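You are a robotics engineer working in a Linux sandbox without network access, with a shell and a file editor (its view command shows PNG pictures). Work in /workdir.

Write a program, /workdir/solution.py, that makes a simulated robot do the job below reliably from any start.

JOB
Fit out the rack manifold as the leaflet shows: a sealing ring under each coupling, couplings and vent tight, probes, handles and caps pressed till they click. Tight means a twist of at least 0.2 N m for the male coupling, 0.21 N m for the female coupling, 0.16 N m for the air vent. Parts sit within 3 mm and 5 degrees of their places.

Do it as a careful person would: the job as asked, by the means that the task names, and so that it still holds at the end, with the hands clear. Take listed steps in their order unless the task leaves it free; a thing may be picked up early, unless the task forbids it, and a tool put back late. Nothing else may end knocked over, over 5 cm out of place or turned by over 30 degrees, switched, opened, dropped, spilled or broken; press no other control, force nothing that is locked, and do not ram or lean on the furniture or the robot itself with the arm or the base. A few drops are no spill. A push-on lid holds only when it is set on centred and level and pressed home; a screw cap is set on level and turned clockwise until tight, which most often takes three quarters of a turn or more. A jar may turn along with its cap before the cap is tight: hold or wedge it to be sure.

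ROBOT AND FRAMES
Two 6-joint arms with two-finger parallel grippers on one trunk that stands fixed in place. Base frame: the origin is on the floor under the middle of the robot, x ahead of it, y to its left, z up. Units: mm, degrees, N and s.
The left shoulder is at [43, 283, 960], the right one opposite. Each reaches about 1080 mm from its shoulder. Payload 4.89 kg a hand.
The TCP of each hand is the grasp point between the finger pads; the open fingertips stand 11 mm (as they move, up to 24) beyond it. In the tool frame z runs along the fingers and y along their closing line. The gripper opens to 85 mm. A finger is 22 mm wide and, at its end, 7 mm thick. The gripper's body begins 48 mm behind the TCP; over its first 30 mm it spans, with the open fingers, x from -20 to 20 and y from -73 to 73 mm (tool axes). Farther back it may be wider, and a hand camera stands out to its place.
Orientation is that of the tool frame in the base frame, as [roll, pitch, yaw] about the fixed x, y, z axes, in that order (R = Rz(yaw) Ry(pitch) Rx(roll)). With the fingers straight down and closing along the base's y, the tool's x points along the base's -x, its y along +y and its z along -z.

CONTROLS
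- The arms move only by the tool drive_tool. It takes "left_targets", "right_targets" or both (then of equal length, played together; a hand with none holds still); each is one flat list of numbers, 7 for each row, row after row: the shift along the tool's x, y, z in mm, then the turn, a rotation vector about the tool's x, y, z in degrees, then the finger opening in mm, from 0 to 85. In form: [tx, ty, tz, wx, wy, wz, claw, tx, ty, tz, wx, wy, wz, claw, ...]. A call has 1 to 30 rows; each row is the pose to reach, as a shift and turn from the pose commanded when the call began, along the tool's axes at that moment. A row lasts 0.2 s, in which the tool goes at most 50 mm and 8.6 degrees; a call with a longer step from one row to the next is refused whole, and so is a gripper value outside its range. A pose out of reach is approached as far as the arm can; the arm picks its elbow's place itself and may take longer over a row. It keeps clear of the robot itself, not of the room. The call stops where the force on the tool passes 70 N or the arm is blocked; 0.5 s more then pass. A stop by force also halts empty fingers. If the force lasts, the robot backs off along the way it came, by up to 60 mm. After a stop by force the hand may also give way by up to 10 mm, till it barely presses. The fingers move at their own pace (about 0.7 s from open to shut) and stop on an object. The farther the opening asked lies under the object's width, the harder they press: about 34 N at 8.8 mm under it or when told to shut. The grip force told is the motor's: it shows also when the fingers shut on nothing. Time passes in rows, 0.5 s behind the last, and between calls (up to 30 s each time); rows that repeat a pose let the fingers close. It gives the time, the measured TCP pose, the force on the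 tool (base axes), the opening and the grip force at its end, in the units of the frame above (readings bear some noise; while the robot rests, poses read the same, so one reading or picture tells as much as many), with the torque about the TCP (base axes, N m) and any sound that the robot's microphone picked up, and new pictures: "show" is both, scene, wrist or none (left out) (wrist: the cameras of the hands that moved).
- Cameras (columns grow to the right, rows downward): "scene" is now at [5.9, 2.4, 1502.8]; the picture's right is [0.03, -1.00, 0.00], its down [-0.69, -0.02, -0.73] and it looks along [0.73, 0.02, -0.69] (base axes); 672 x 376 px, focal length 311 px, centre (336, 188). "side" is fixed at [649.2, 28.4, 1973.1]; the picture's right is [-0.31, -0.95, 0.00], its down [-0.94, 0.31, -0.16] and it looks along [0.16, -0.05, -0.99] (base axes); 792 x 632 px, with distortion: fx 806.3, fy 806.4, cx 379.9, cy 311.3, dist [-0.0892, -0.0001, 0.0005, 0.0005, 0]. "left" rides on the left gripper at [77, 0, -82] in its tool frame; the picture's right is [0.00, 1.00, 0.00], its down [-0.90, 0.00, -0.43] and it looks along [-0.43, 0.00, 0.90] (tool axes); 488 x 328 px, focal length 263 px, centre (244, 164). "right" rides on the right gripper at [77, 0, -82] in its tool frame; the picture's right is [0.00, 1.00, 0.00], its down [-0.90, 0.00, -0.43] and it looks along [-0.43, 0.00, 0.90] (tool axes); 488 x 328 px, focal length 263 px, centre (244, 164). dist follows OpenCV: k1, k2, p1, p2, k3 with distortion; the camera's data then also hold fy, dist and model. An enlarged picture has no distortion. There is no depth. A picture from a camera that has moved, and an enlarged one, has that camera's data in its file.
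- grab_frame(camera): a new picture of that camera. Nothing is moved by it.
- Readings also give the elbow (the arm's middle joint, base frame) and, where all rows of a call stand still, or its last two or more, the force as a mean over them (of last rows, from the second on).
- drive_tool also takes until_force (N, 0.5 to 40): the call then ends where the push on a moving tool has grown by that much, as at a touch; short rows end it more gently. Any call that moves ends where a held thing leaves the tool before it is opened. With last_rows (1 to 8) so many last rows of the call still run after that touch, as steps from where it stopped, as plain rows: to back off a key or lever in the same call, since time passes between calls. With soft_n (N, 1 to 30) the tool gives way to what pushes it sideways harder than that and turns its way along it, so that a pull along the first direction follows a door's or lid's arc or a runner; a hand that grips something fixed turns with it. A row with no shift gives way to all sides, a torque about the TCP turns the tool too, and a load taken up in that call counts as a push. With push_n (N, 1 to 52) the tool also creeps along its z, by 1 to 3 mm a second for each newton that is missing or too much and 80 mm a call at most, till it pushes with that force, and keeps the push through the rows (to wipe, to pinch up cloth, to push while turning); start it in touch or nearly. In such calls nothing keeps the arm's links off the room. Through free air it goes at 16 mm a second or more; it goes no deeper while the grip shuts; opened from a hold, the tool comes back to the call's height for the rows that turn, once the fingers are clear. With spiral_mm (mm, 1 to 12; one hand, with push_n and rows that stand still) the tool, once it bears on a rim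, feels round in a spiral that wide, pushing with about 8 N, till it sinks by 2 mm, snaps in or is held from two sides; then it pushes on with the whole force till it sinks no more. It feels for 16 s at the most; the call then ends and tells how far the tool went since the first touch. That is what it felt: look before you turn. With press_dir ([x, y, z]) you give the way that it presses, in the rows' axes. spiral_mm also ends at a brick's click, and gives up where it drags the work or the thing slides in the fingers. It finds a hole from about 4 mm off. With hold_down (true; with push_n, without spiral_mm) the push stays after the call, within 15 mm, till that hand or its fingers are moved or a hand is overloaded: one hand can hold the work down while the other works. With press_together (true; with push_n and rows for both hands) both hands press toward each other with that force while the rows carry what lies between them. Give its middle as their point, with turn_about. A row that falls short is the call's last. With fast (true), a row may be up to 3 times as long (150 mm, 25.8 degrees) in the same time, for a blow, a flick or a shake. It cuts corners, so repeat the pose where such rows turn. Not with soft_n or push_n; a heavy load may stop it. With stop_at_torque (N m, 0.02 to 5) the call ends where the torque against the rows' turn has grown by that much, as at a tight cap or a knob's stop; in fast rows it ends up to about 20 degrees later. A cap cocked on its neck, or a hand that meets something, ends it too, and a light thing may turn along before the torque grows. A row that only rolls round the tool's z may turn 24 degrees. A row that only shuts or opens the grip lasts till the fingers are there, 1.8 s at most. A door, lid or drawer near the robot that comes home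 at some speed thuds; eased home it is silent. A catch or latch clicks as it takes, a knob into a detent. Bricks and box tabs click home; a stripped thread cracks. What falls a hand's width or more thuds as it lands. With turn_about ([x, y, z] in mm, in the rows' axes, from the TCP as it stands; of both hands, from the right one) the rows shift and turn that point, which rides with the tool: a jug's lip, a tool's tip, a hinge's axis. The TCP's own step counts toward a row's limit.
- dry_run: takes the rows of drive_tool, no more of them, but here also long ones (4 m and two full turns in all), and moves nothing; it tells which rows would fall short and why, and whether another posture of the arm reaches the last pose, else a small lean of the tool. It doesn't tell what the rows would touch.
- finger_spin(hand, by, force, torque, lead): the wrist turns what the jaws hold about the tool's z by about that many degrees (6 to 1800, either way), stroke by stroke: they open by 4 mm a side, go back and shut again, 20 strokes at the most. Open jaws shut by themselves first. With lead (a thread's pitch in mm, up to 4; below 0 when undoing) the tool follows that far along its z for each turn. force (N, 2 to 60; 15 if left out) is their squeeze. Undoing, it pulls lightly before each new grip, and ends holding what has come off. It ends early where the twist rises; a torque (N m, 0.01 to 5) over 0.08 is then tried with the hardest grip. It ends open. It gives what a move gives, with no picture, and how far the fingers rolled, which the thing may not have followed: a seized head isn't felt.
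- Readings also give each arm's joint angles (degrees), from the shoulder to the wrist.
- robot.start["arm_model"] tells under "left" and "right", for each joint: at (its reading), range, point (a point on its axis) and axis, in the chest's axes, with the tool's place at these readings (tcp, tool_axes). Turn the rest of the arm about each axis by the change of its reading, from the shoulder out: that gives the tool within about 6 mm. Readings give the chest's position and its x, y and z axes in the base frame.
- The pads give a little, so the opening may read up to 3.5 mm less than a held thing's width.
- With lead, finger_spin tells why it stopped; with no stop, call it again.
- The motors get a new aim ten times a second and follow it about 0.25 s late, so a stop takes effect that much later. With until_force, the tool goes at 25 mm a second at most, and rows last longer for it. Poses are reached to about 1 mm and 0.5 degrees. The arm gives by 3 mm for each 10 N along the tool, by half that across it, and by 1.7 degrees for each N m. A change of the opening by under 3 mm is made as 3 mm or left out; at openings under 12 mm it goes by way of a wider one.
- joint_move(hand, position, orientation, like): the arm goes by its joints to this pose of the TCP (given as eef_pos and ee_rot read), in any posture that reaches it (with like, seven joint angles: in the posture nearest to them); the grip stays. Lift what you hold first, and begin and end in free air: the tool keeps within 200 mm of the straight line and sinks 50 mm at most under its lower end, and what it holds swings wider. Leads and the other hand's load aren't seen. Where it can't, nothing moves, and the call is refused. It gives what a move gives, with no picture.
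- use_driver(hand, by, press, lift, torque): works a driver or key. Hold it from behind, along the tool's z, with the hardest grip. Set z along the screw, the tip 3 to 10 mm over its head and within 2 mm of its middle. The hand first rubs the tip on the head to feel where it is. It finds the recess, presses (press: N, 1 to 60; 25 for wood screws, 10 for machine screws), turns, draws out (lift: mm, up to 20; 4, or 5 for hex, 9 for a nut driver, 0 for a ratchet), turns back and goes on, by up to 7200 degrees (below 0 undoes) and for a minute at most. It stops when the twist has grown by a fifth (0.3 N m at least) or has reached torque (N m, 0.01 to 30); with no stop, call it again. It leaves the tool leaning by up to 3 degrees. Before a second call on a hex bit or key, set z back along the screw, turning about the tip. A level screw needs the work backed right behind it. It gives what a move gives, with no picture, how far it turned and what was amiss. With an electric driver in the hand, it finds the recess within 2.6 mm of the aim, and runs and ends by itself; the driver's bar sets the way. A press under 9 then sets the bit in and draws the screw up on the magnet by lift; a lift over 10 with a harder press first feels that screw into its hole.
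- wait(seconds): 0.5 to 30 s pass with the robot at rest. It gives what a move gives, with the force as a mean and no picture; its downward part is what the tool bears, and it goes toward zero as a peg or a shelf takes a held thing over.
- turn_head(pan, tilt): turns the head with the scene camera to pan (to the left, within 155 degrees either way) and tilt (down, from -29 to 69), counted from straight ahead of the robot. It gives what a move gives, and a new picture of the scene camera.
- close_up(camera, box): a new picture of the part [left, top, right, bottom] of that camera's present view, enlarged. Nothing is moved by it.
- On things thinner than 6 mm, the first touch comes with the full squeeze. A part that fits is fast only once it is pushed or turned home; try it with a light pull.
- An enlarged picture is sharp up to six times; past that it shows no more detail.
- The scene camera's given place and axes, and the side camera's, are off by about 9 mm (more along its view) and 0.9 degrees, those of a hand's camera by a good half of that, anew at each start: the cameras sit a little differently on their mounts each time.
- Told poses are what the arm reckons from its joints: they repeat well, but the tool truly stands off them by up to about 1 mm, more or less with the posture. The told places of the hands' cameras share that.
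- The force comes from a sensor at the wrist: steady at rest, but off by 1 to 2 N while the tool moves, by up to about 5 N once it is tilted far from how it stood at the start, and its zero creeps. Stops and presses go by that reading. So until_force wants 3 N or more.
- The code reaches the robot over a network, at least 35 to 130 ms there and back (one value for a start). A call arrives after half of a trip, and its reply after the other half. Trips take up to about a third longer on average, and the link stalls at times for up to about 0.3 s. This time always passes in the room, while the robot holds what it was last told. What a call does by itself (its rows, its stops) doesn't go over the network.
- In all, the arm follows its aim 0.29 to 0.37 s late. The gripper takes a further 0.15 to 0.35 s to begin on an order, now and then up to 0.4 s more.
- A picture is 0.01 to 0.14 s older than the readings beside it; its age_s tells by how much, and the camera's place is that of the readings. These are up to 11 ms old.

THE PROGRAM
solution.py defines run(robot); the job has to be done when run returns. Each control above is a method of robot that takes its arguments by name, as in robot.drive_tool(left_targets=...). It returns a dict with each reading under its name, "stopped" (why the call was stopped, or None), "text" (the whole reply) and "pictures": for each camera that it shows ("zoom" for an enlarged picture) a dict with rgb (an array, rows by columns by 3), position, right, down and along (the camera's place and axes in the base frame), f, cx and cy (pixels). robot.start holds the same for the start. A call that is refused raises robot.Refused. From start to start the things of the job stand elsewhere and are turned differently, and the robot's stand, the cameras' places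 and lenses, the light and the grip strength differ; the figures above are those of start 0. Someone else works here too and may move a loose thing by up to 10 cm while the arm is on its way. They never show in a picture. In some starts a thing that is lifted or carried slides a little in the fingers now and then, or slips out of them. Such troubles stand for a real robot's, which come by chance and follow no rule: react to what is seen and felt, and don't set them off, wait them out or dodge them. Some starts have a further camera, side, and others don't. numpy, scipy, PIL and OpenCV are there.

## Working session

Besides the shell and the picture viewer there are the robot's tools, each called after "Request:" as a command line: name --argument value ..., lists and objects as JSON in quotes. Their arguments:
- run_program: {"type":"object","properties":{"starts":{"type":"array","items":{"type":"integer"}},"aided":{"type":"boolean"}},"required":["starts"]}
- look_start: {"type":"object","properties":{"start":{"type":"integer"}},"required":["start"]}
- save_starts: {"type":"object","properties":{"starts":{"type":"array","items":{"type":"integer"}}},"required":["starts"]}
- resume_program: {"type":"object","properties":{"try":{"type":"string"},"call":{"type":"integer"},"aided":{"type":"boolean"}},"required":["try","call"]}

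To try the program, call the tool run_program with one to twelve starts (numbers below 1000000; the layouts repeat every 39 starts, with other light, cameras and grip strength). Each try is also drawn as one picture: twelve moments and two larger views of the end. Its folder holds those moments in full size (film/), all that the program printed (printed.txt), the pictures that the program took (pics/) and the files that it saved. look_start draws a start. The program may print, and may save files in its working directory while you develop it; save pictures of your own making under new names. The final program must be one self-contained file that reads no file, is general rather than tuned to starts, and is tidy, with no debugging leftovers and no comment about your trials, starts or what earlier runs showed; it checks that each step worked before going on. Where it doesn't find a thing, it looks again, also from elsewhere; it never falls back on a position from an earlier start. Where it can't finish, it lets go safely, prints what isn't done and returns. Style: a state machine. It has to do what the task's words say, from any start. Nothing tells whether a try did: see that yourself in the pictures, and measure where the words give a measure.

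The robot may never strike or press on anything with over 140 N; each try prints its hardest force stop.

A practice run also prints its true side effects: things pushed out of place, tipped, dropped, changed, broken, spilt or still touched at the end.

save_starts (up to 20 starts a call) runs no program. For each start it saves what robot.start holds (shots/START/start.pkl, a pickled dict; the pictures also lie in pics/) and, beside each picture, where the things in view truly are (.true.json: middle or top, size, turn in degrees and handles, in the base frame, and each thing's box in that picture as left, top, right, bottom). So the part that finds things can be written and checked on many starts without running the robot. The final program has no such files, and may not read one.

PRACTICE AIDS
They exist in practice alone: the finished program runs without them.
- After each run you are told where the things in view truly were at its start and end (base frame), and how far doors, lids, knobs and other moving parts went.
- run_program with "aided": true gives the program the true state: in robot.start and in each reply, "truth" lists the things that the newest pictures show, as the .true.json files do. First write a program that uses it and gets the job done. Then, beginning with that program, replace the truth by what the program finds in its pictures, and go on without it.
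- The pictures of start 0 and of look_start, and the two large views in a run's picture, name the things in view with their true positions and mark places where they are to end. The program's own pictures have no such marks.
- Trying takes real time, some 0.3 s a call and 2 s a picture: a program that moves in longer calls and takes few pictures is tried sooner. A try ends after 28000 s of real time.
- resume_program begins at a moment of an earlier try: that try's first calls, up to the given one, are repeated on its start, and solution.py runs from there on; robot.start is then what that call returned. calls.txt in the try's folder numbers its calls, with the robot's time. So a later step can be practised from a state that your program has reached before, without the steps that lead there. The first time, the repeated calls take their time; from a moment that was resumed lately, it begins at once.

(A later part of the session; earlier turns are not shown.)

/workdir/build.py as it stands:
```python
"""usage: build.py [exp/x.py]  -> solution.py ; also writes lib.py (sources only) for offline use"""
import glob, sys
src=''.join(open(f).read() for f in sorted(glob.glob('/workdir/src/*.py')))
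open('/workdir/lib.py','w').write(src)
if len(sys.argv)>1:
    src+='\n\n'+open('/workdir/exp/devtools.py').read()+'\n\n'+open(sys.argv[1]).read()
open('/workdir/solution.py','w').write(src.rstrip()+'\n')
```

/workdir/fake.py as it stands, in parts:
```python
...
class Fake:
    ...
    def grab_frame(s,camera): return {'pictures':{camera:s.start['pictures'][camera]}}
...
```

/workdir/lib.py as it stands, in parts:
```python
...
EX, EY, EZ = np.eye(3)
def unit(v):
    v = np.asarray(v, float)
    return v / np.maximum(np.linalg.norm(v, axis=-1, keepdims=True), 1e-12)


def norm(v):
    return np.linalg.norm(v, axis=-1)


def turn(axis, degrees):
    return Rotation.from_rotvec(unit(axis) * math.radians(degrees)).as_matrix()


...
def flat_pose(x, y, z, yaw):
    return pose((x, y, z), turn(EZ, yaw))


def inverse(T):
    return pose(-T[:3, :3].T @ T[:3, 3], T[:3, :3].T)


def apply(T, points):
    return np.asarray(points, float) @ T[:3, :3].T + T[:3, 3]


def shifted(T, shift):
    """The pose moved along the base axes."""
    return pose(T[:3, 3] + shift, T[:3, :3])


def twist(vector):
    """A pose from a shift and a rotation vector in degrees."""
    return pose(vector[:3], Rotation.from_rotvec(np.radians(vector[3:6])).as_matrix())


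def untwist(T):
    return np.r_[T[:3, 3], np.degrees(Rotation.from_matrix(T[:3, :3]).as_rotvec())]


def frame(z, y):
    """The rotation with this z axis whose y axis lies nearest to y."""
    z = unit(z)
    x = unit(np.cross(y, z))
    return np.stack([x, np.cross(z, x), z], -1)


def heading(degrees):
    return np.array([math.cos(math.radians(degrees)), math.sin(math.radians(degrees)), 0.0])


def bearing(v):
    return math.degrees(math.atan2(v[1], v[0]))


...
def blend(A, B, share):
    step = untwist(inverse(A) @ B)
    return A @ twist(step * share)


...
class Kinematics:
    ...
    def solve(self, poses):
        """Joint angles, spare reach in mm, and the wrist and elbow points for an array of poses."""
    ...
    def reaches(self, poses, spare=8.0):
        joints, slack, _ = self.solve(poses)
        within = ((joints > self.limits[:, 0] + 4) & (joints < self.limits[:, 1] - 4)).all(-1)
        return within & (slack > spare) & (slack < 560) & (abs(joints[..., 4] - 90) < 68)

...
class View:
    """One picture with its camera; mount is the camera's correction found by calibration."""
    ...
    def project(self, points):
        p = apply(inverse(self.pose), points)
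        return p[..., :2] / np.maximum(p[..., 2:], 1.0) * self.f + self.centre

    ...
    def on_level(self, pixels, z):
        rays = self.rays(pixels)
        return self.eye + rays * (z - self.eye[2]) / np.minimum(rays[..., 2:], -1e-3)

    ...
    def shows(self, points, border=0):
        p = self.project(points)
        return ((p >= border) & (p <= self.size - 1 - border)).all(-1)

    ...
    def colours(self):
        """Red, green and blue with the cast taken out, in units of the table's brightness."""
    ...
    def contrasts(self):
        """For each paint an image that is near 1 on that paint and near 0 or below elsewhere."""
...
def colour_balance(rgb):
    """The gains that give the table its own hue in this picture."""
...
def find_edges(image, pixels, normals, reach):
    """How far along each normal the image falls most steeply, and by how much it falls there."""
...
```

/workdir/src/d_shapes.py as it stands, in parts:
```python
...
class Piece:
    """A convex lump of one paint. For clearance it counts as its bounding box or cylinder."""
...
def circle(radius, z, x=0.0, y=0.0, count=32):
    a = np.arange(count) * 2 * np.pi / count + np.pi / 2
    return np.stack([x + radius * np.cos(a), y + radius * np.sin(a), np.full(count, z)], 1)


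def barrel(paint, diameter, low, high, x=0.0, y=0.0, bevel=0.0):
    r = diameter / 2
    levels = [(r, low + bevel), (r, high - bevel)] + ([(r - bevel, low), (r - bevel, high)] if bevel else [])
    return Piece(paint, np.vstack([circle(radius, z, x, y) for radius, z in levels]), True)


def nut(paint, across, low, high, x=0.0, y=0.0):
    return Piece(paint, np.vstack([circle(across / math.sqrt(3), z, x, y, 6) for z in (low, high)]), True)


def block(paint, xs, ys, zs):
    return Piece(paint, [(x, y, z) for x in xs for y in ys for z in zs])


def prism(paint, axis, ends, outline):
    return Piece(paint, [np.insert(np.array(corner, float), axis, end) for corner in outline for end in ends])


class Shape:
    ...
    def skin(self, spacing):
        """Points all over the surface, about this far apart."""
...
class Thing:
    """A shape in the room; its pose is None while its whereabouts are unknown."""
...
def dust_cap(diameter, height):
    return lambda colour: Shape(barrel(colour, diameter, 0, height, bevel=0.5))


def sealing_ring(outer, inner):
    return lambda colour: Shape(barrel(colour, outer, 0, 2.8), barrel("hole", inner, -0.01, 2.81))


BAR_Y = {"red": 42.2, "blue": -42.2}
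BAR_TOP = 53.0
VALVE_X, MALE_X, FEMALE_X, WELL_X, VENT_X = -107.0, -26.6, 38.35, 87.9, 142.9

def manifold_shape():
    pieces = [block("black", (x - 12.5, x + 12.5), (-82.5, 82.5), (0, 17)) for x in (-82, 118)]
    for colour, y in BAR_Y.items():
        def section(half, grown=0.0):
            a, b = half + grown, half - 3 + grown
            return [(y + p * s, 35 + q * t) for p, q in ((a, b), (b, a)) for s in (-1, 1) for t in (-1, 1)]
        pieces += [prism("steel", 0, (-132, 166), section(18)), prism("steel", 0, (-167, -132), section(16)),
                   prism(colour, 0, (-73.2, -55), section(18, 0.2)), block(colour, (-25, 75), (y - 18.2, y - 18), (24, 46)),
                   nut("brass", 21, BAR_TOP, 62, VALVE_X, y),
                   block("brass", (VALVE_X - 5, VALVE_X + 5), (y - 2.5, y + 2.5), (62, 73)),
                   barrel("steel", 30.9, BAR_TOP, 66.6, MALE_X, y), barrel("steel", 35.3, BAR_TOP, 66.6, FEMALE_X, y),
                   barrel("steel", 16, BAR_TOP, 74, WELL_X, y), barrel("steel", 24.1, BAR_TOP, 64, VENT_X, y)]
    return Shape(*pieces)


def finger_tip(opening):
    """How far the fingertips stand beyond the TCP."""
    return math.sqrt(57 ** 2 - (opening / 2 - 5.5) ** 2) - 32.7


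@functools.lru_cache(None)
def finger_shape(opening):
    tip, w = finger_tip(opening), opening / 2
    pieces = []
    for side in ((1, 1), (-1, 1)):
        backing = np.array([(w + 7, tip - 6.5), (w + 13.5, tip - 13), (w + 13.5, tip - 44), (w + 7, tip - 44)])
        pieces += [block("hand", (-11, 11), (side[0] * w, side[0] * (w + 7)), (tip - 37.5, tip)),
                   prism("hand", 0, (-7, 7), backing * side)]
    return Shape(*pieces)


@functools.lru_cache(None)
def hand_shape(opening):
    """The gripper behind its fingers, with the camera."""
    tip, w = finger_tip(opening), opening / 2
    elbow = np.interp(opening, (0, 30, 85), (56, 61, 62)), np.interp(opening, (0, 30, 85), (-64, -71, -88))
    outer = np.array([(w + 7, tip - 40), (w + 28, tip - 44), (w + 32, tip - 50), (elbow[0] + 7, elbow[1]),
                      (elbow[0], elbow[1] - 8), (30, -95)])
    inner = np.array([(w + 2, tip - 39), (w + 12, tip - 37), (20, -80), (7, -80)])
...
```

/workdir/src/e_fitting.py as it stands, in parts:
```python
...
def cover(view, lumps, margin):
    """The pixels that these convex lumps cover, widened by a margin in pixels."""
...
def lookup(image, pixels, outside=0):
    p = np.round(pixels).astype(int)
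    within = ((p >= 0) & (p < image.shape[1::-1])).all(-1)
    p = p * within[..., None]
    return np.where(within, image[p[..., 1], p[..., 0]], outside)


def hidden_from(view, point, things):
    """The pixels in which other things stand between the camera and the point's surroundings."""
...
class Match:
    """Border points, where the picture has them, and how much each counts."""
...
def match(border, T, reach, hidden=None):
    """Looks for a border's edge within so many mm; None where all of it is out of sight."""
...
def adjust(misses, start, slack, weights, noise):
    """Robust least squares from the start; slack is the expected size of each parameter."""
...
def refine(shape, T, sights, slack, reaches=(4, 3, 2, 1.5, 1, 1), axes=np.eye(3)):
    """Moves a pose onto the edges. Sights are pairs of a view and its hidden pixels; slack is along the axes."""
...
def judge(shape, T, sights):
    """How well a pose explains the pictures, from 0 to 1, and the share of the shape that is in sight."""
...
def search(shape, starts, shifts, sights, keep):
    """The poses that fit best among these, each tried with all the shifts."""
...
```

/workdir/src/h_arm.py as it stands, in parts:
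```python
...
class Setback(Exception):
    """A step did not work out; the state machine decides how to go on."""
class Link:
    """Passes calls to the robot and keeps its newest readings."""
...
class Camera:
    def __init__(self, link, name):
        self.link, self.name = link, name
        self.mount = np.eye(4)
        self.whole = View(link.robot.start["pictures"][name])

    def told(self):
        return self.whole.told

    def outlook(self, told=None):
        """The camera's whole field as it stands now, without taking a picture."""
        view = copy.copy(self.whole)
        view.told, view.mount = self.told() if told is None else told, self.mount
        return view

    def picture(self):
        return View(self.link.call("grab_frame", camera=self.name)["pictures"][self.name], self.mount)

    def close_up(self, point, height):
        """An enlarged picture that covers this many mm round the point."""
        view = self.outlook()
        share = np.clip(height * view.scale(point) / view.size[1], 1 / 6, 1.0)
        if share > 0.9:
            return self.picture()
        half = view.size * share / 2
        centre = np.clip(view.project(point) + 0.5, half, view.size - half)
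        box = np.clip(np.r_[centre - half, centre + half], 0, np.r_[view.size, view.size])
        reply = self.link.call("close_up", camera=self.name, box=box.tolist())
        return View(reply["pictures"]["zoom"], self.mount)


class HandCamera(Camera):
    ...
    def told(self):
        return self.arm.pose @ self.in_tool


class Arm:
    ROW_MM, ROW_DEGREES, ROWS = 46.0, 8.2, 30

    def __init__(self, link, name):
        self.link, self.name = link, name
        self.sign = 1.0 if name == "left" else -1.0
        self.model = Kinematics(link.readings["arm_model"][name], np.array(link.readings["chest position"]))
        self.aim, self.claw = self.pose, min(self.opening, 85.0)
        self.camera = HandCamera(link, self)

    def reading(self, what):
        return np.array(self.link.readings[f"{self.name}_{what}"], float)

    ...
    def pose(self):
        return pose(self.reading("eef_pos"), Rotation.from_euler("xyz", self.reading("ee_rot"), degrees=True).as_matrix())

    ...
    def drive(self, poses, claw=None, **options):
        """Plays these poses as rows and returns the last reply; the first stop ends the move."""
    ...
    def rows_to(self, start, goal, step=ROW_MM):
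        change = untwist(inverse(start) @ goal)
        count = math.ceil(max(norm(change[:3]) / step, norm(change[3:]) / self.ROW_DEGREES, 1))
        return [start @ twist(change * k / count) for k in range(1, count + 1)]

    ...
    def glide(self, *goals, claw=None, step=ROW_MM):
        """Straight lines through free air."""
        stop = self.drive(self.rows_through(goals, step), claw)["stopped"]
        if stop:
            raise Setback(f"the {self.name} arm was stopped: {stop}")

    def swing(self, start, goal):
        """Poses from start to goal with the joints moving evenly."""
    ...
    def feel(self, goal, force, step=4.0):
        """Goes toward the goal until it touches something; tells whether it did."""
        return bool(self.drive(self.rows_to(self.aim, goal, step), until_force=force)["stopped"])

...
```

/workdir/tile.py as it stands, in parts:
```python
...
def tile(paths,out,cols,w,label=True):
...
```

View /workdir/pics/m1.png

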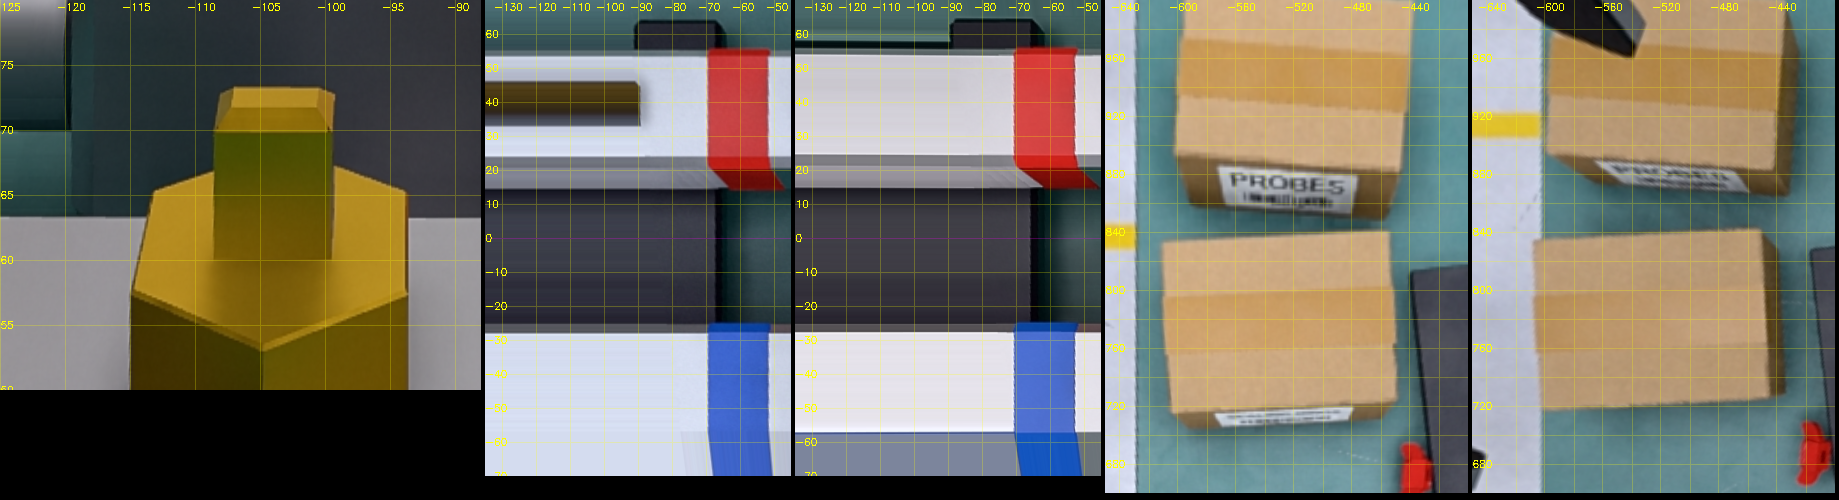

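```bash
cd /workdir && python3 - <<'EOF'
p='/workdir/src/d_shapes.py'; s=open(p).read()
s=s.replace("VENT_X = -107.0,","VENT_X = -104.0,")
s=s.replace('''nut("brass", 21, BAR_TOP, 62, VALVE_X, y),
                   block("brass", (VALVE_X - 5, VALVE_X + 5), (y - 2.5, y + 2.5), (62, 73)),''','''nut("brass", 22, BAR_TOP, 60, VALVE_X, y),
                   block("brass", (VALVE_X - 4.5, VALVE_X + 4.5), (y - 2.5, y + 2.5), (60, 71)),''')
s=s.replace('''def finger_tip(opening):''','''def manifold_marks():
    """The coloured bands and the valves, by which the manifold is recognised."""
    return Shape(*(piece for colour, y in BAR_Y.items() for piece in (
        block(colour, (-73.2, -55), (y - 18, y + 18), (BAR_TOP - 4, BAR_TOP)), nut("brass", 22, BAR_TOP, 60, VALVE_X, y))))


def tray_shape(length, width, *posts):
    return Shape(block("black", (-length / 2, length / 2), (-width / 2, width / 2), (0, 10)),
                 *(barrel("black", diameter, 10, top, x, y) for diameter, top, x, y in posts))


RING_TRAY = tray_shape(191, 170, *((d, 20, x, y) for x in (-62, 0) for d, y in ((25, 0), (20, -55))),
                       (16, 30, 62, 0), (16, 30, 62, -55))
SOCKET_TRAY = tray_shape(190, 178, *((d, 20, x, y) for x in (-62, 0) for d, y in ((28.5, 0), (24, 60))), (22, 20, 62, -61))
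CARTON = Shape(block("tan", (-59, 59), (-79, 79), (0, 63)))
LEAFLET = Shape(*(block("print", (15 * k, 15 * k + 60), (-210, 210), (0, 26 * k + 26)) for k in range(10)))


def finger_tip(opening):''')
open(p,'w').write(s)

p='/workdir/src/e_fitting.py'; s=open(p).read()
s+='''

def find_rims(view, centre, rims, reach, hidden):
    """Where concentric rims (radius, height) lie near this centre, and the share of them that shows an edge."""
    scale, ray = view.scale(centre), unit(centre - view.eye)
    points = np.vstack([circle(radius, z, count=48) for radius, z in rims])
    tangents = unit(np.cross(EZ, points))
    normals = unit(view.project(centre + points + 0.1 * tangents) - view.project(centre + points))[:, ::-1] * (1, -1)
    light = np.log(cv2.GaussianBlur(view.colours.mean(2), (0, 0), max(0.14 * scale, 0.8)))
    slopes = [np.where(hidden, 0, cv2.Sobel(light, cv2.CV_32F, *way) * scale / 8) for way in ((1, 0), (0, 1))]
    steps = np.arange(-reach * scale, reach * scale + 1, max(0.3 * scale, 1.0))
    moves = np.stack(np.meshgrid(steps, steps), -1).reshape(-1, 1, 2)
    best = (-1.0, centre)
    for depth in np.arange(-1.5, 1.6, 0.75) * reach * (reach > 4):
        at = centre + ray * depth
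        pixels = view.project(at + points)[::2] + moves
        slope = sum(lookup(s, pixels) * normals[::2, k] for k, s in enumerate(slopes))
        score = np.minimum(abs(slope), 0.15).mean(1)
        if score.max() > best[0]:
            found = view.eye + view.rays(view.project(at) + moves[score.argmax(), 0]) * norm(at - view.eye)
            best = (score.max(), found)
    at, support = best[1], 0.0
    for near in (0.7, 0.5, 0.4):
        pixels = view.project(at + points)
        offsets, strength = find_edges(np.log(view.colours), pixels, normals, max(near * scale, 1.2))
        weights = ((strength - 0.04) / 0.12).clip(0, 1) * ~lookup(hidden, pixels, True)
        edge = Match(view, points, pixels + normals * offsets[:, None], normals, weights)
        at = at + adjust(lambda x: edge.misses(pose(at + x)), np.zeros(3), (3, 3, 3), weights, 0.15)
        support = (weights * (abs(edge.misses(pose(at))) < 0.1 + 0.7 / scale)).mean()
    return view.on_level(view.project(at), centre[2]), support
'''
open(p,'w').write(s)
EOF
cat > src/f_parts.py <<'EOF'


# ---------------------------------------------------------------------------
# The parts and their places on the manifold
# ---------------------------------------------------------------------------

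@dataclass(frozen=True)
class Port:
    """A place on the manifold: its top in the manifold's frame, and the rims that show there."""
    x: float
    y: float
    z: float
    rims: tuple = ()

    @property
    def top(self):
        return np.array([self.x, self.y, self.z])


MALE_PORTS = {c: Port(MALE_X, y, 66.6, ((13.8, 0), (15.45, 0), (9.6, -1.4))) for c, y in BAR_Y.items()}
FEMALE_PORTS = {c: Port(FEMALE_X, y, 66.6, ((16.0, 0), (17.67, 0), (11.7, -1.4))) for c, y in BAR_Y.items()}
WELLS = {c: Port(WELL_X, y, 74.0, ((4.64, 0), (8.03, 0))) for c, y in BAR_Y.items()}
VALVES = {c: Port(VALVE_X, y, 71.0) for c, y in BAR_Y.items()}
VENT_PORT = Port(VENT_X, BAR_Y["red"], 64.0, ((7.85, 0), (12.05, 0)))
RIMMED_PORTS = [*MALE_PORTS.values(), *FEMALE_PORTS.values(), *WELLS.values(), VENT_PORT]

ON_FOOT, ON_SIDE, ON_FLAT, ON_HEAD = np.eye(3), turn(EY, 90), turn(EX, 90), turn(EX, 180)


@dataclass(frozen=True)
class Kind:
    """Rests are the ways it may lie, each with the headings that look different."""
    name: str
    build: object
    rests: tuple


ALL_ROUND, HALF_ROUND = range(0, 360, 15), range(0, 180, 15)
COUPLING_RESTS = (ON_SIDE, ALL_ROUND), (ON_FOOT, (0, 20, 40)), (ON_HEAD, (0, 20, 40))
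CAP_RESTS = (ON_FOOT, (0,)), (ON_SIDE, HALF_ROUND)

SMALL_RING = Kind("small ring", sealing_ring(24.4, 17), ((ON_FOOT, (0,)),))
LARGE_RING = Kind("large ring", sealing_ring(29, 21.3), ((ON_FOOT, (0,)),))
MALE = Kind("male coupling", male_coupling, COUPLING_RESTS)
FEMALE = Kind("female coupling", female_coupling, COUPLING_RESTS)
VENT = Kind("air vent", air_vent, COUPLING_RESTS)
PROBE = Kind("probe", probe, ((ON_SIDE, ALL_ROUND), (ON_FOOT, (0,))))
HANDLE = Kind("handle", valve_handle, ((ON_FLAT, ALL_ROUND), (ON_FOOT, HALF_ROUND), (ON_HEAD, HALF_ROUND)))
SMALL_CAP = Kind("small cap", dust_cap(21, 20), CAP_RESTS)
LARGE_CAP = Kind("large cap", dust_cap(32, 15), CAP_RESTS)


class Part(Thing):
    def __init__(self, kind, colour):
        super().__init__(f"{colour} {kind.name}", kind.build(colour))
        self.kind, self.colour = kind, colour
        self.quality = 0.0
        self.seat = None

    def resting(self, x, y, level):
        """The poses in which it may rest with its middle over this point."""
        for rest, headings in self.kind.rests:
            height = -((self.shape.corners - self.shape.middle) @ rest[2]).min()
            for yaw in headings:
                yield pose((x, y, level + height), turn(EZ, yaw) @ rest) @ pose(-self.shape.middle)


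def make_parts():
    parts = [Part(kind, colour) for kind in (MALE, FEMALE, HANDLE, SMALL_CAP, LARGE_CAP) for colour in BAR_Y]
    pairs = (SMALL_RING, "green"), (LARGE_RING, "orange"), (PROBE, "white")
    return parts + [Part(VENT, "brass")] + [Part(kind, colour) for kind, colour in pairs * 2]
EOF
cat > src/g_world.py <<'EOF'


# ---------------------------------------------------------------------------
# What is known of the table and the things on it
# ---------------------------------------------------------------------------

class World:
    AREA = np.array([(440.0, -680.0), (1130.0, 680.0)])
    MISTAKEN_FOR = {"red": ("red",), "blue": ("blue",), "brass": ("brass", "orange", "tan", "print"),
                    "orange": ("orange", "brass", "tan", "red", "print"), "green": ("green", "brass"),
                    "white": ("white", "steel", "tan", "print", "hand")}

    def __init__(self):
        self.level = 740.0
        self.manifold = Thing("manifold", manifold_shape())
        self.fixtures = []
        self.parts = make_parts()

    def known(self, *without):
        return [t for t in [self.manifold] + self.fixtures + self.parts if t.pose is not None and t not in without]

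    def loose(self):
        return [part for part in self.parts if part.seat is None]

    def place(self, port):
        return apply(self.manifold.pose, port.top)

    def move_manifold(self, T):
        self.manifold.pose = T
        for part in self.parts:
            if part.seat is not None:
                part.pose = T @ part.seat

    def gaps(self, points, things, limit=25.0):
        """The distance of each point from these things, up to the limit."""
        flat = np.reshape(points, (-1, 3))
        gaps = np.full(len(flat), limit)
        low, high = flat.min(0), flat.max(0)
        for thing in things:
            if norm(thing.middle - thing.middle.clip(low, high)) < thing.shape.radius + limit:
                local = apply(inverse(thing.pose), flat)
                near = ((local > thing.shape.low - limit) & (local < thing.shape.high + limit)).all(1)
                gaps[near] = np.minimum(gaps[near], thing.shape.gaps(local[near]).min(-1))
        return gaps.reshape(np.shape(points)[:-1])

    def clearance(self, points, things, limit=25.0):
        return np.minimum(self.gaps(points, things, limit), points[..., 2] - self.level)

    def within(self, points):
        return ((points[..., :2] > self.AREA[0]) & (points[..., :2] < self.AREA[1])).all(-1)

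    def sights(self, views, point, *without):
        """The views that show this point, the best ones only, each with its hidden pixels."""
        showing = sorted((v for v in views if v.shows(point, 2)), key=lambda v: -v.scale(point) * v.rays(v.project(point))[2] ** 2)
        return [(view, hidden_from(view, point, self.known(*without))) for view in showing[:4]]

    def settle(self, part, start, sights, thorough=False):
        """The part's best pose near this one, how good it is and how much of it is in sight."""
        slack = (8, 8, 6, 18, 18, 25) if len(sights) > 1 else (8, 8, 2, 6, 6, 25)
        pivot = pose(apply(start, part.shape.middle))
        tilts = [(0, 0)] + [(a, b) for a in (-22, 0, 22) for b in (-22, 0, 22) if thorough and (a or b)]
        results = []
        for a, b in tilts:
            T = pivot @ twist([0, 0, 2 * bool(a or b), a, b, 0]) @ inverse(pivot) @ start
            T = refine(part.shape, T, sights, slack)
            quality, seen = judge(part.shape, T, sights)
            sunk = self.level - apply(T, part.shape.corners)[:, 2].min()
            results.append((T, quality - 0.05 * max(sunk - 1.5, 0) - 0.01 * bool(a or b), seen))
        return max(results, key=lambda r: r[1])

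    def confirm(self, views):
        """Measures the loose parts that these views should show; those that have gone become unknown."""
        confirmed = []
        for part in self.loose():
            sights = self.sights(views, part.middle, part) if part.pose is not None else []
            if sights and judge(part.shape, part.pose, sights)[1] > 0.7:
                T, quality, _ = self.settle(part, part.pose, sights)
                part.pose, part.quality = (T, quality) if quality > 0.4 else (None, 0.0)
                confirmed += [part] * (part.pose is not None)
        return confirmed

    def strays(self, view, colour):
        """The patches of a colour that no known thing accounts for, as (size in mm2, pixels)."""
        lumps = [apply(t.pose, p.corners) for t in self.known() + view.gripper for p in t.shape.pieces
                 if p.paint in self.MISTAKEN_FOR[colour]]
        scale = view.scale(view.on_level(view.size / 2, self.level))
        mask = (view.contrasts[colour] > 0.6) & ~cover(view, lumps, 2 + 3 * scale)
        count, labels, stats, centres = cv2.connectedComponentsWithStats(mask.astype(np.uint8))
        found = []
        for k in range(1, count):
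            point = view.on_level(centres[k], self.level + 12)
            size = stats[k, cv2.CC_STAT_AREA] / view.scale(point) ** 2
            if 60 < size < 6000 and self.within(point):
                found.append((size, np.argwhere(labels == k)[:, ::-1].astype(np.float32)))
        return found

    def levels_under(self, view, pixel):
        """The heights on which a part at this pixel may rest."""
        heights = np.arange(self.level + 80, self.level, -1.0)
        points = np.array([view.on_level(pixel, z + 6) - 6 * EZ for z in heights])
        inside = self.gaps(points, [self.manifold] + self.fixtures) < 0.5
        top = heights[inside.argmax()] if inside.any() else self.level
        return {self.level, top} | ({self.level + 20} if self.level + 5 < top < self.level + 15 else set())

    def identify(self, views, view, pixels, parts):
        """The part and pose that best explain a patch, as (quality, part, pose)."""
        centre = view.on_level(pixels.mean(0), self.level + 12)
        outline = cv2.convexHull(pixels)
        reach = np.ptp(pixels, axis=0).max() / view.scale(centre) / 2 + 3
        steps = np.arange(-reach, reach, 2.2)
        shifts = np.array([(x, y, 0) for x in steps for y in steps])
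        margin = -2.5 * view.scale(centre)
        shifts = shifts[[cv2.pointPolygonTest(outline, tuple(p), True) > margin for p in view.project(centre + shifts)]]
        sights, results = self.sights(views, centre), [(0.0, None, None)]
        for part in parts if sights else []:
            starts = []
            for level in self.levels_under(view, pixels.mean(0)):
                for T in part.resting(0, 0, level):
                    middle = view.on_level(pixels.mean(0), apply(T, part.shape.middle)[2])
                    starts.append(shifted(T, middle * (1, 1, 0)))
            for score, start in search(part.shape, starts, shifts, sights[:2], 3):
                if score > 0.12:
                    T, quality, seen = self.settle(part, start, sights)
                    results.append((quality * min(seen / 0.6, 1), part, T))
        quality, part, T = max(results, key=lambda r: r[0])
        if 0.25 < quality < 0.75:
            T, quality, seen = self.settle(part, T, sights, True)
            quality *= min(seen / 0.6, 1)
        return quality, part, T

    def take_stock(self, views, held=None):
        """Brings the loose parts up to date with these views."""
        settled = self.confirm(views) + [held]
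        for colour in ("red", "blue", "brass", "orange", "green", "white"):
            tried = []
            while True:
                open_parts = [p for p in self.loose() if p.colour == colour and p not in settled]
                patches = [(size * v.rays(px.mean(0))[2] ** 2 * (0.3 + v.shows(v.on_level(px, self.level), 3).all()), v, px)
                           for v in (views if open_parts else []) for size, px in self.strays(v, colour)
                           if all(norm(v.on_level(px.mean(0), self.level + 12) - p) > 14 for p in tried)]
                if not patches:
                    break
                _, view, pixels = max(patches, key=lambda p: p[0])
                centre = view.on_level(pixels.mean(0), self.level + 12)
                open_parts.sort(key=lambda p: 0.0 if p.pose is None else -1 / (1 + norm(p.middle - centre)), reverse=True)
                one_of_each = {p.kind: p for p in reversed(open_parts)}
                quality, part, T = self.identify(views, view, pixels, list(one_of_each.values()))
                if part is not None and quality > (0.4 if part.pose is None else 0.6):
                    part.pose, part.quality = T, quality
                    settled.append(part)
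                else:
                    tried.append(centre)
EOF
python3 - <<'EOF'
p='/workdir/src/h_arm.py'; s=open(p).read()
s=s.replace('''        self.whole = View(link.robot.start["pictures"][name])

    def told(self):
        return self.whole.told
''','''        self.whole = View(link.robot.start["pictures"][name])
        self.balance = colour_balance(self.whole.rgb)

    def told(self):
        return self.whole.told

    def develop(self, picture):
        return View(picture, self.mount, self.balance)
''')
s=s.replace('''return View(self.link.call("grab_frame", camera=self.name)["pictures"][self.name], self.mount)''','''return self.develop(self.link.call("grab_frame", camera=self.name)["pictures"][self.name])''')
s=s.replace('''return View(reply["pictures"]["zoom"], self.mount)''','''return self.develop(reply["pictures"]["zoom"])''')
s=s.replace('''        return self.arm.pose @ self.in_tool
''','''        return self.arm.pose @ self.in_tool

    def develop(self, picture):
        view, opening = super().develop(picture), round(min(self.arm.opening, 85))
        view.gripper = [Thing("hand", shape, self.arm.pose) for shape in (finger_shape(opening), link_shape(opening))]
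        if self.arm.load:
            view.gripper.append(Thing("load", self.arm.load.shape, self.arm.pose @ self.arm.load.pose))
        return view
''')
s=s.replace('''    def __init__(self, link, name):
        self.link, self.name = link, name
        self.sign =''','''    def __init__(self, link, name, world):
        self.link, self.name, self.world = link, name, world
        self.load = None
        self.sign =''')
s=s.replace('''        self.camera = HandCamera(link, self)
''','''        self.camera = HandCamera(link, self)
        self.base = self.model.base * self.model.mirror
''')
s+='''
    def room(self, poses, opening, things, load=None, spacing=14.0):
        """The least distance of the arm, its hand and a load from the table and the things, for each pose."""
        opening = round(opening)
        points = [hand_shape().skin(spacing), link_shape(opening).skin(spacing), finger_shape(opening).skin(spacing)]
        points = np.vstack(points + ([apply(load.pose, load.shape.skin(spacing / 2))] if load else []))
        poses = np.asarray(poses)
        placed = points @ np.swapaxes(poses[..., :3, :3], -1, -2) + poses[..., None, :3, 3]
        joints = self.model.solve(poses)[2]
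        along = np.array([(1, 0, 0, 0), (0, 1, 0, 0), (0, 0, 1, 0), (0, 0, 0.8, 0.2), (0, 0, 0.6, 0.4), (0, 0, 0.3, 0.7)])
        links = self.world.clearance(along @ joints, things, 95.0) - 68
        return np.minimum(self.world.clearance(placed, things).min(-1), links.min(-1))

    def lifted(self, T):
        """Poses within reach over this one, from the lowest up."""
        inward = unit((self.base - T[:3, 3]) * (1, 1, 0))
        for height in (0, 50, 100, 170, 260):
            options = [shifted(T, height * EZ + back * inward) for back in (0, 30, 70, 130) if back <= height]
            yield from itertools.islice((option for option in options if self.model.reaches(option, 4)), 1)

    def route(self, start, goal, opening):
        """Rows from start to goal that keep clear of everything, or None."""
        things = self.world.known()
        room = lambda rows: self.room(rows, opening, things, self.load, 22.0).min()
        ends = []
        for T in (start, goal):
            least = min(room([T]) - 1.5, 4.0)
            ends.append([top for top in self.lifted(T) if room(self.rows_to(T, top, 8.0)) > least] or [T])
        for a, b in sorted(itertools.product(*ends), key=lambda ab: ab[0][2, 3] + ab[1][2, 3]):
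            rows = self.swing(a, b)
            halves = [blend(p, q, 0.5) for p, q in zip([a] + rows, rows)]
            needed = 18.0 if len(rows) > 3 else min(18.0, room([a, b]) - 2)
            if self.model.reaches(np.array(rows), 2).all() and room(rows + halves) > needed:
                up = self.rows_to(start, a) + [a] if norm(a[:3, 3] - start[:3, 3]) > 1 else []
                down = [b] + self.rows_to(b, goal) if norm(b[:3, 3] - goal[:3, 3]) > 1 else []
                return up + rows + down
        return None

    def travel(self, goal, claw=None):
        """Goes to a free pose by a way that touches nothing."""
        opening = max(self.opening, claw or 0.0)
        rows = self.route(self.aim, goal, opening)
        if rows is None:
            home = pose((520, 300 * self.sign, self.world.level + 300), frame(-EZ, EY))
            legs = self.route(self.aim, home, opening), self.route(home, goal, opening)
            if None in legs:
                raise Setback(f"no free way for the {self.name} arm")
            rows = legs[0] + legs[1]
        stop = self.drive(rows, claw)["stopped"]
        if stop:
            raise Setback(f"the {self.name} arm was stopped: {stop}")

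    def park(self):
        self.travel(pose((400, 600 * self.sign, self.world.level + 270), frame(-EZ, EY)))

    def effort(self, poses, start=None):
        """Roughly the seconds that it takes to get to these poses."""
        start = self.aim if start is None else start
        turned = abs(self.model.solve(poses)[0] - self.model.solve(start)[0]).max(-1)
        return np.maximum(turned / 40, norm(np.asarray(poses)[..., :3, 3] - start[:3, 3]) / 230)

    def vantage(self, point, distance, apart_from=(), ignoring=()):
        """A pose from which the camera looks down at the point, well apart from the given eyes."""
        camera = self.camera.in_tool @ self.camera.mount
        out = unit((point - self.base) * (1, 1, 0))
        leans = [turn(np.cross(out, EZ), a) @ turn(out, b) for a, b in
                 ((0, 0), (-12, 0), (12, 0), (25, 0), (38, 0), (0, 18), (0, -18), (25, 18), (25, -18))]
        turns = np.array([lean @ frame(-EZ, heading(yaw)) for lean in leans for yaw in range(0, 360, 30)])
        aims = unit([(u, v, 1) for u in (-0.3, 0, 0.3) for v in (-0.25, -0.05)])
        rays = np.einsum("nij,aj->nai", turns @ camera[:3, :3], aims).reshape(-1, 3)
        poses = np.tile(np.eye(4), (len(rays), 1, 1))
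        poses[:, :3, :3] = np.repeat(turns, len(aims), 0)
        poses[:, :3, 3] = point - rays * distance - poses[:, :3, :3] @ camera[:3, 3]
        cost = (np.degrees(np.arccos(-rays[:, 2])) / 16) ** 2 + self.effort(poses)
        for eye in apart_from:
            cost += (np.maximum(32 - np.degrees(np.arccos((rays @ unit(point - eye)).clip(-1, 1))), 0) / 4) ** 2
        things = self.world.known(*ignoring)
        lines = point - rays[:, None] * np.arange(15, 130, 8.0)[:, None]
        cost += 0.5 * np.maximum(16 - self.world.gaps(lines, things).min(1), 0)
        for k in np.argsort(np.where(self.model.reaches(poses, 12), cost, np.inf))[:60]:
            if self.model.reaches(poses[k], 12) and self.room([poses[k]], 85, self.world.known(), self.load, 22.0) > 12:
                return poses[k]
        raise Setback(f"the {self.name} arm finds no place to look from")

    def look(self, point, distance, height, apart_from=(), ignoring=()):
        """Goes and takes a picture that covers this many mm round the point."""
        goal = self.vantage(point, distance, apart_from, ignoring)
        self.travel(goal)
        return self.camera.close_up(point, height)
'''
s=s.replace('''            rows = legs[0] + legs[1]
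        stop = self.drive(rows, claw)["stopped"]''','''            rows = legs[0] + legs[1]
        stop = self.drive(rows + [goal], claw)["stopped"]''')
open(p,'w').write(s)

p='/workdir/src/d_shapes.py'; s=open(p).read()
a=s.index('@functools.lru_cache(None)\ndef hand_shape')
s=s[:a]+'''@functools.lru_cache(None)
def link_shape(opening):
    """The levers that carry the fingers."""
    tip, w = finger_tip(opening), opening / 2
    y, z = np.interp(opening, (0, 30, 85), (56, 61, 62)), np.interp(opening, (0, 30, 85), (-64, -71, -88))
    outer = np.array([(w + 7, tip - 40), (w + 28, tip - 44), (w + 32, tip - 50), (y + 7, z), (y, z - 8), (30, -95)])
    inner = np.array([(w + 2, tip - 39), (w + 12, tip - 37), (20, -80), (7, -80)])
    return Shape(*(prism("hand", 0, (-half, half), outline * side)
                   for side in ((1, 1), (-1, 1)) for half, outline in ((13.5, outer), (19.5, inner))))


@functools.lru_cache(None)
def hand_shape():
    """The gripper's body with the camera."""
    return Shape(block("hand", (-20, 20), (-18, 18), (-100, -48)), barrel("hand", 78, -190, -98),
                 block("hand", (-53, 38), (-17, 17), (-122, -82)), block("hand", (64, 99), (-14, 14), (-117, -80)),
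                 block("hand", (30, 80), (-8, 8), (-140, -100)))
'''
open(p,'w').write(s)
EOF
cat > src/j_survey.py <<'EOF'


# ---------------------------------------------------------------------------
# Finding the manifold, calibrating the hand cameras on it, and surveying the table
# ---------------------------------------------------------------------------

MARKS = manifold_marks()
FLAT = (10, 10, 0.01, 0.01, 0.01, 5)


def spot_manifold(world, views):
    """The manifold's pose by its coloured bands and valves, and how well they match."""
    band = MARKS.pieces[0].middle
    steps = np.arange(-12, 13, 3.0)
    shifts = np.array([(x, y, 0) for x in steps for y in steps])
    results = [(None, 0.0)]
    for view in views:
        patches = {}
        for colour in BAR_Y:
            _, _, stats, centres = cv2.connectedComponentsWithStats((view.contrasts[colour] > 0.5).astype(np.uint8))
            points = view.on_level(centres[1:], world.level + BAR_TOP)
            sizes = stats[1:, cv2.CC_STAT_AREA] / np.array([view.scale(p) for p in points]) ** 2
            patches[colour] = points[world.within(points) & (sizes > 120)] if len(points) else []
        for red, blue in itertools.product(patches["red"], patches["blue"]):
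            if abs(norm(red - blue) - 2 * BAR_Y["red"]) < 28:
                sights = [(v, hidden_from(v, red, [])) for v in views if v.shows((red + blue) / 2)]
                starts = [pose(red, turn(EZ, bearing(red - blue) - 90 + yaw)) @ pose(-band) for yaw in range(-20, 21, 4)]
                for score, T in search(MARKS, [shifted(T, (world.level - T[2, 3]) * EZ) for T in starts], shifts, sights, 1):
                    results.append((refine(MARKS, T, sights, FLAT), score))
    return max(results, key=lambda r: r[1])


def sight_ports(arm, ports, reach):
    """Close-ups of the ports in view, as (view, port, pixel of its middle)."""
    world, found = arm.world, []
    for port in ports:
        centre = world.place(port)
        if arm.camera.outlook().shows(centre, 25):
            view = arm.camera.close_up(centre, 2 * (port.rims[1][0] + reach) + 8)
            at, support = find_rims(view, centre, port.rims, reach, hidden_from(view, centre, world.known(world.manifold)))
            if support > 0.4:
                found.append((view, port, view.project(at)))
    return found


def solve_mount(arm, sightings, level_slack):
    """Fits the camera's mount and the manifold's pose to the sightings; returns the typical miss in mm."""
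    world = arm.world
    before = world.manifold.pose

    def misses(x):
        mount, T = twist(x[:6]), before @ flat_pose(*x[6:])
        out = []
        for view, port, pixel in sightings:
            view.mount, point = mount, apply(T, port.top)
            out.append((view.project(point) - pixel) / view.scale(point))
        return np.concatenate(out)

    slack = np.array([6, 6, 12, 0.7, 0.7, 0.7, 30, 30, level_slack, 5])
    fit = least_squares(lambda x: np.r_[misses(x), 0.15 * x / slack], np.r_[untwist(arm.camera.mount), np.zeros(4)],
                        loss="soft_l1", f_scale=0.3)
    arm.camera.mount = twist(fit.x[:6])
    world.move_manifold(before @ flat_pose(*fit.x[6:]))
    return float(np.percentile(abs(misses(fit.x)), 80))


def calibrate(arm):
    """Finds how the hand's camera sits, by turning the hand over the manifold and touching a well."""
    world = arm.world
    for distance in (330, 420):
        view = arm.look(apply(world.manifold.pose, MARKS.middle * (0.5, 1, 1)), distance, 300)
        T, score = spot_manifold(world, [view])
        if score > 0.35:
            break
    else:
        raise Setback(f"the {arm.name} camera does not see the manifold")
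    world.move_manifold(T)
    arm.camera.balance = colour_balance(view.rgb)
    spots = [apply(T, (x, 0, 66.6)) for x in (0, 30, 60, 90)]
    spot = min(spots, key=lambda p: abs(norm((p - arm.base)[:2]) - 700))
    spot = spot + unit((arm.base - spot) * (1, 1, 0)) * max(norm((spot - arm.base)[:2]) - 850, 0)
    facing = bearing(spot - arm.base) + 90
    ports = sorted(RIMMED_PORTS, key=lambda port: norm(world.place(port) - spot))[:4]
    sightings = []
    for height, roll in ((150, 0), (150, 100), (150, -100), (65, -100), (65, 60)):
        arm.travel(pose(spot + height * EZ, frame(-EZ, heading(facing + roll))), 85)
        sightings += sight_ports(arm, ports, 16 if len(sightings) < 6 else 6)
        if sightings:
            solve_mount(arm, sightings, 0.01)
    if len(sightings) < 10:
        raise Setback(f"the {arm.name} camera sees too few ports")
    well = min(WELLS.values(), key=lambda port: norm(world.place(port) - arm.base))
    over = min((pose(world.place(well), turn(np.cross(world.place(well) - arm.base, EZ) * (1, 1, 0), lean)
                     @ frame(-EZ, heading(facing))) @ pose((0, 0, -finger_tip(0))) for lean in (0, 10, 20)),
               key=lambda T: not arm.model.reaches(shifted(T, 25 * EZ), 15))
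    print("before touch", untwist(arm.camera.mount), len(sightings))
    if over[2, 2] < -0.999:
        arm.travel(shifted(over, 25 * EZ), 0)
        arm.glide(shifted(over, 8 * EZ))
        if arm.feel(shifted(over, -12 * EZ), 4, 1.5):
            arm.rest()
            world.level += arm.pose[2, 3] - over[2, 3]
            world.move_manifold(shifted(world.manifold.pose, (world.level - world.manifold.pose[2, 3]) * EZ))
        arm.glide(shifted(over, 30 * EZ))
    miss = solve_mount(arm, sightings, 0.01)
    print("mount", untwist(arm.camera.mount), "level", world.level, untwist(world.manifold.pose), "miss", miss, arm.force)
    if miss > 0.8:
        raise Setback(f"the {arm.name} camera's calibration does not add up")


def overview(arm):
    """Pictures of the arm's half of the table from above."""
    views = []
    for k, y in enumerate((90, 280, 470)):
        for x in (610, 790, 970)[::-1 if k % 2 else 1]:
            views.append(arm.look(np.array([x, y * arm.sign, arm.world.level]), 360, 300))
    return views
EOF
cat > exp/devtools.py <<'EOF'
import pickle as _pickle, time as _time
np.set_printoptions(precision=2, suppress=True, linewidth=170)
class Rec:
    """Records every call (without the pixels) in log.pkl."""
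    def __init__(self, robot):
        self._r = robot; self.start = dict(robot.start); self.Refused = robot.Refused; self._n = 0
        if 'arm_model' not in self.start or len(self.start.get('pictures',{}))<3:
            self.start['arm_model']=_pickle.load(open('/workdir/shots/0/start.pkl','rb'))['arm_model']
            self.start['pictures']={c:robot.grab_frame(camera=c)['pictures'][c] for c in ('scene','left','right')}
            self.start.update({k:v for k,v in robot.wait(seconds=0.5).items() if k!='pictures'}); self._n=4
        self._f = open('log.pkl', 'wb'); self._dump('start', {}, self.start); self._t = _time.time()
    def _dump(self, name, kw, r):
        r = dict(r); r['real']=_time.time()
        if 'pictures' in r: r['pictures'] = {c: {k: v for k, v in p.items() if k != 'rgb'} for c, p in r['pictures'].items()}
        _pickle.dump((self._n, name, kw, r), self._f); self._f.flush()
    def __getattr__(self, name):
        fn = getattr(self._r, name)
        def call(**kw):
            r = fn(**kw); self._n += 1; self._dump(name, kw, r); return r
        return call
def setup(robot):
    robot=Rec(robot); link=Link(robot); W=World()
    return robot, link, W, Arm(link,'left',W), Arm(link,'right',W)
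def say(tag,r,arm):
    print(tag,'| n',arm.link.robot._n,'t',r.get('clock'),'stop',r.get('stopped'),'pos',arm.pose[:3,3],'F',arm.force,'tq',arm.reading('wrist_torque'),'open',arm.opening,'grip',arm.reading('finger_force'),
          {k:v for k,v in r.items() if not k.startswith(('left','right','chest','head','clock','stopped','text','pictures','truth'))})
def truth(r,name): return [(t['name'],t['centre'],t['yaw'],t['tilt']) for t in r.get('truth',[]) if name in t['name']]
def pack(v): return dict(rgb=v.rgb,told=v.told,mount=v.mount,f=v.f,centre=v.centre,size=v.size,balance=v.balance,gripper=[(t.name,t.pose,[(p.paint,p.corners,p.is_round) for p in t.shape.pieces]) for t in v.gripper])
EOF
cat >> dev.py <<'EOF'
def unpack(d):
    v=View.__new__(View); v.__dict__.update(d); v.gripper=[Thing(n,Shape(*[Piece(*p) for p in ps]),T) for n,T,ps in d['gripper']]; return v
EOF
cat > exp/e5.py <<'EOF'
def run(robot):
    robot,link,W,L,R=setup(robot); t0=_time.time()
    for a in (L,R): a.park()
    head=Camera(link,'scene'); views=[head.close_up(np.array([770,y,790.]),420) for y in (0,)]
    T,score=spot_manifold(W,views); print('scene',untwist(T),score); W.move_manifold(T)
    out={'head':[pack(v) for v in views+[head.picture()]],'views':[]}
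    for a in (L,R):
        calibrate(a); print('time',link.readings['clock'],_time.time()-t0)
        if a is R and robot.start['head pan, tilt']==[1.5,43.3]:
            for port in VALVES.values():
                eyes=[]
                for k in range(3):
                    v=a.look(W.place(port),170,40,eyes); eyes.append(v.eye); out.setdefault('valve',[]).append(pack(v))
        out['views']+=[pack(v) for v in overview(a)]; a.park(); print('time',link.readings['clock'],_time.time()-t0)
    out.update(level=W.level,manifold=W.manifold.pose,mounts={a.name:a.camera.mount for a in (L,R)},balance={a.name:a.camera.balance for a in (L,R)})
    _pickle.dump(out,open('survey.pkl','wb'))
EOF
python3 build.py exp/e5.py; cat > t4.py <<'EOF'
from dev import *
import time
W=World(); t=time.time()
for n in range(39):
    st=pickle.load(open(f'shots/{n}/start.pkl','rb'))
    tr=[t for t in json.load(open(f'shots/{n}/pics/000_scene.true.json'))['things'] if 'manif' in t['name']][0]
    v=View(st['pictures']['scene'],None,colour_balance(st['pictures']['scene']['rgb']))
    T,s=spot_manifold(W,[v])
    print(n,round(s,2),None if T is None else (untwist(T)[[0,1,5]]-[*tr['centre'][:2],tr['yaw']]).round(),end=' | ')
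print(time.time()-t)
class F:
    start=pickle.load(open('shots/0/start.pkl','rb'))
A=Arm(Link(F),'right',W); W.move_manifold(flat_pose(790,19,740,-90)); t=time.time()
G=A.vantage(np.array([970,-90,740.]),360); print(G,time.time()-t); r=A.route(A.aim,G,85); print(len(r),time.time()-t)
print([len(s.skin(k)) for s in (hand_shape(),link_shape(30),finger_shape(30)) for k in (14.,22.)])
EOF
python3 t4.py
```

```text
0 0.26 [-12.  -4.  -2.] | 1 0.54 [20. 12. -0.] | 2 0.66 [39. 21. -1.] | 3 0.39 [-3. 14.  3.] | 4 0.22 [ -4. -19.   1.] | 5 0.35 [-165. -246.  -36.] | 6 0.66 [16. -7.  2.] | 7 0.29 [-8. 21. -1.] | 8 0.25 [-36.   9.  -0.] | 9 0.26 [-28.   6.   0.] | 10 0.5 [-22.  17.   0.] | 11 0.67 [-4. 10.  2.] | 12 0.69 [38.  0.  2.] | 13 0.24 [-2. 25.  1.] | 14 0.67 [ 7. 22.  1.] | 15 0.25 [-23.   2.  -1.] | 16 0.25 [-1.  2.  1.] | 17 0.75 [-40.  10.   1.] | 18 0.65 [ 4. -3. -1.] | 19 0.31 [-5.  6. -2.] | 20 0.2 [-31. -20.   2.] | 21 0.22 [-26. -20.  -1.] | 22 0.31 [-8.  6. -3.] | 23 0.31 [5. 4. 0.] | 24 0.23 [-245. -277. -357.] | 25 0.31 [-9.  5.  0.] | 26 0.66 [17.  5. -1.] | 27 0.51 [-2. 10.  0.] | 28 0.34 [-32.  16.   1.] | 29 0.66 [-6. 20.  0.] | 30 0.51 [  2. -14.  -2.] | 31 0.28 [-36.  -3.  -0.] | 32 0.6 [7. 4. 0.] | 33 0.23 [-13.   7.   0.] | 34 0.22 [-33.   1.   2.] | 35 0.57 [21. -6.  2.] | 36 0.44 [-48.   2.   1.] | 37 0.22 [-67.  -9.  -0.] | 38 0.26 [-23.  -3.  -6.] | 10.206918239593506
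[[   0.98    0.01    0.2   911.39]
 [  -0.01   -1.      0.07 -107.51]
 [   0.2    -0.07   -0.98 1005.19]
 [   0.      0.      0.      1.  ]] 0.028331518173217773
22 0.04773974418640137
[363, 144, 180, 92, 60, 54]
```

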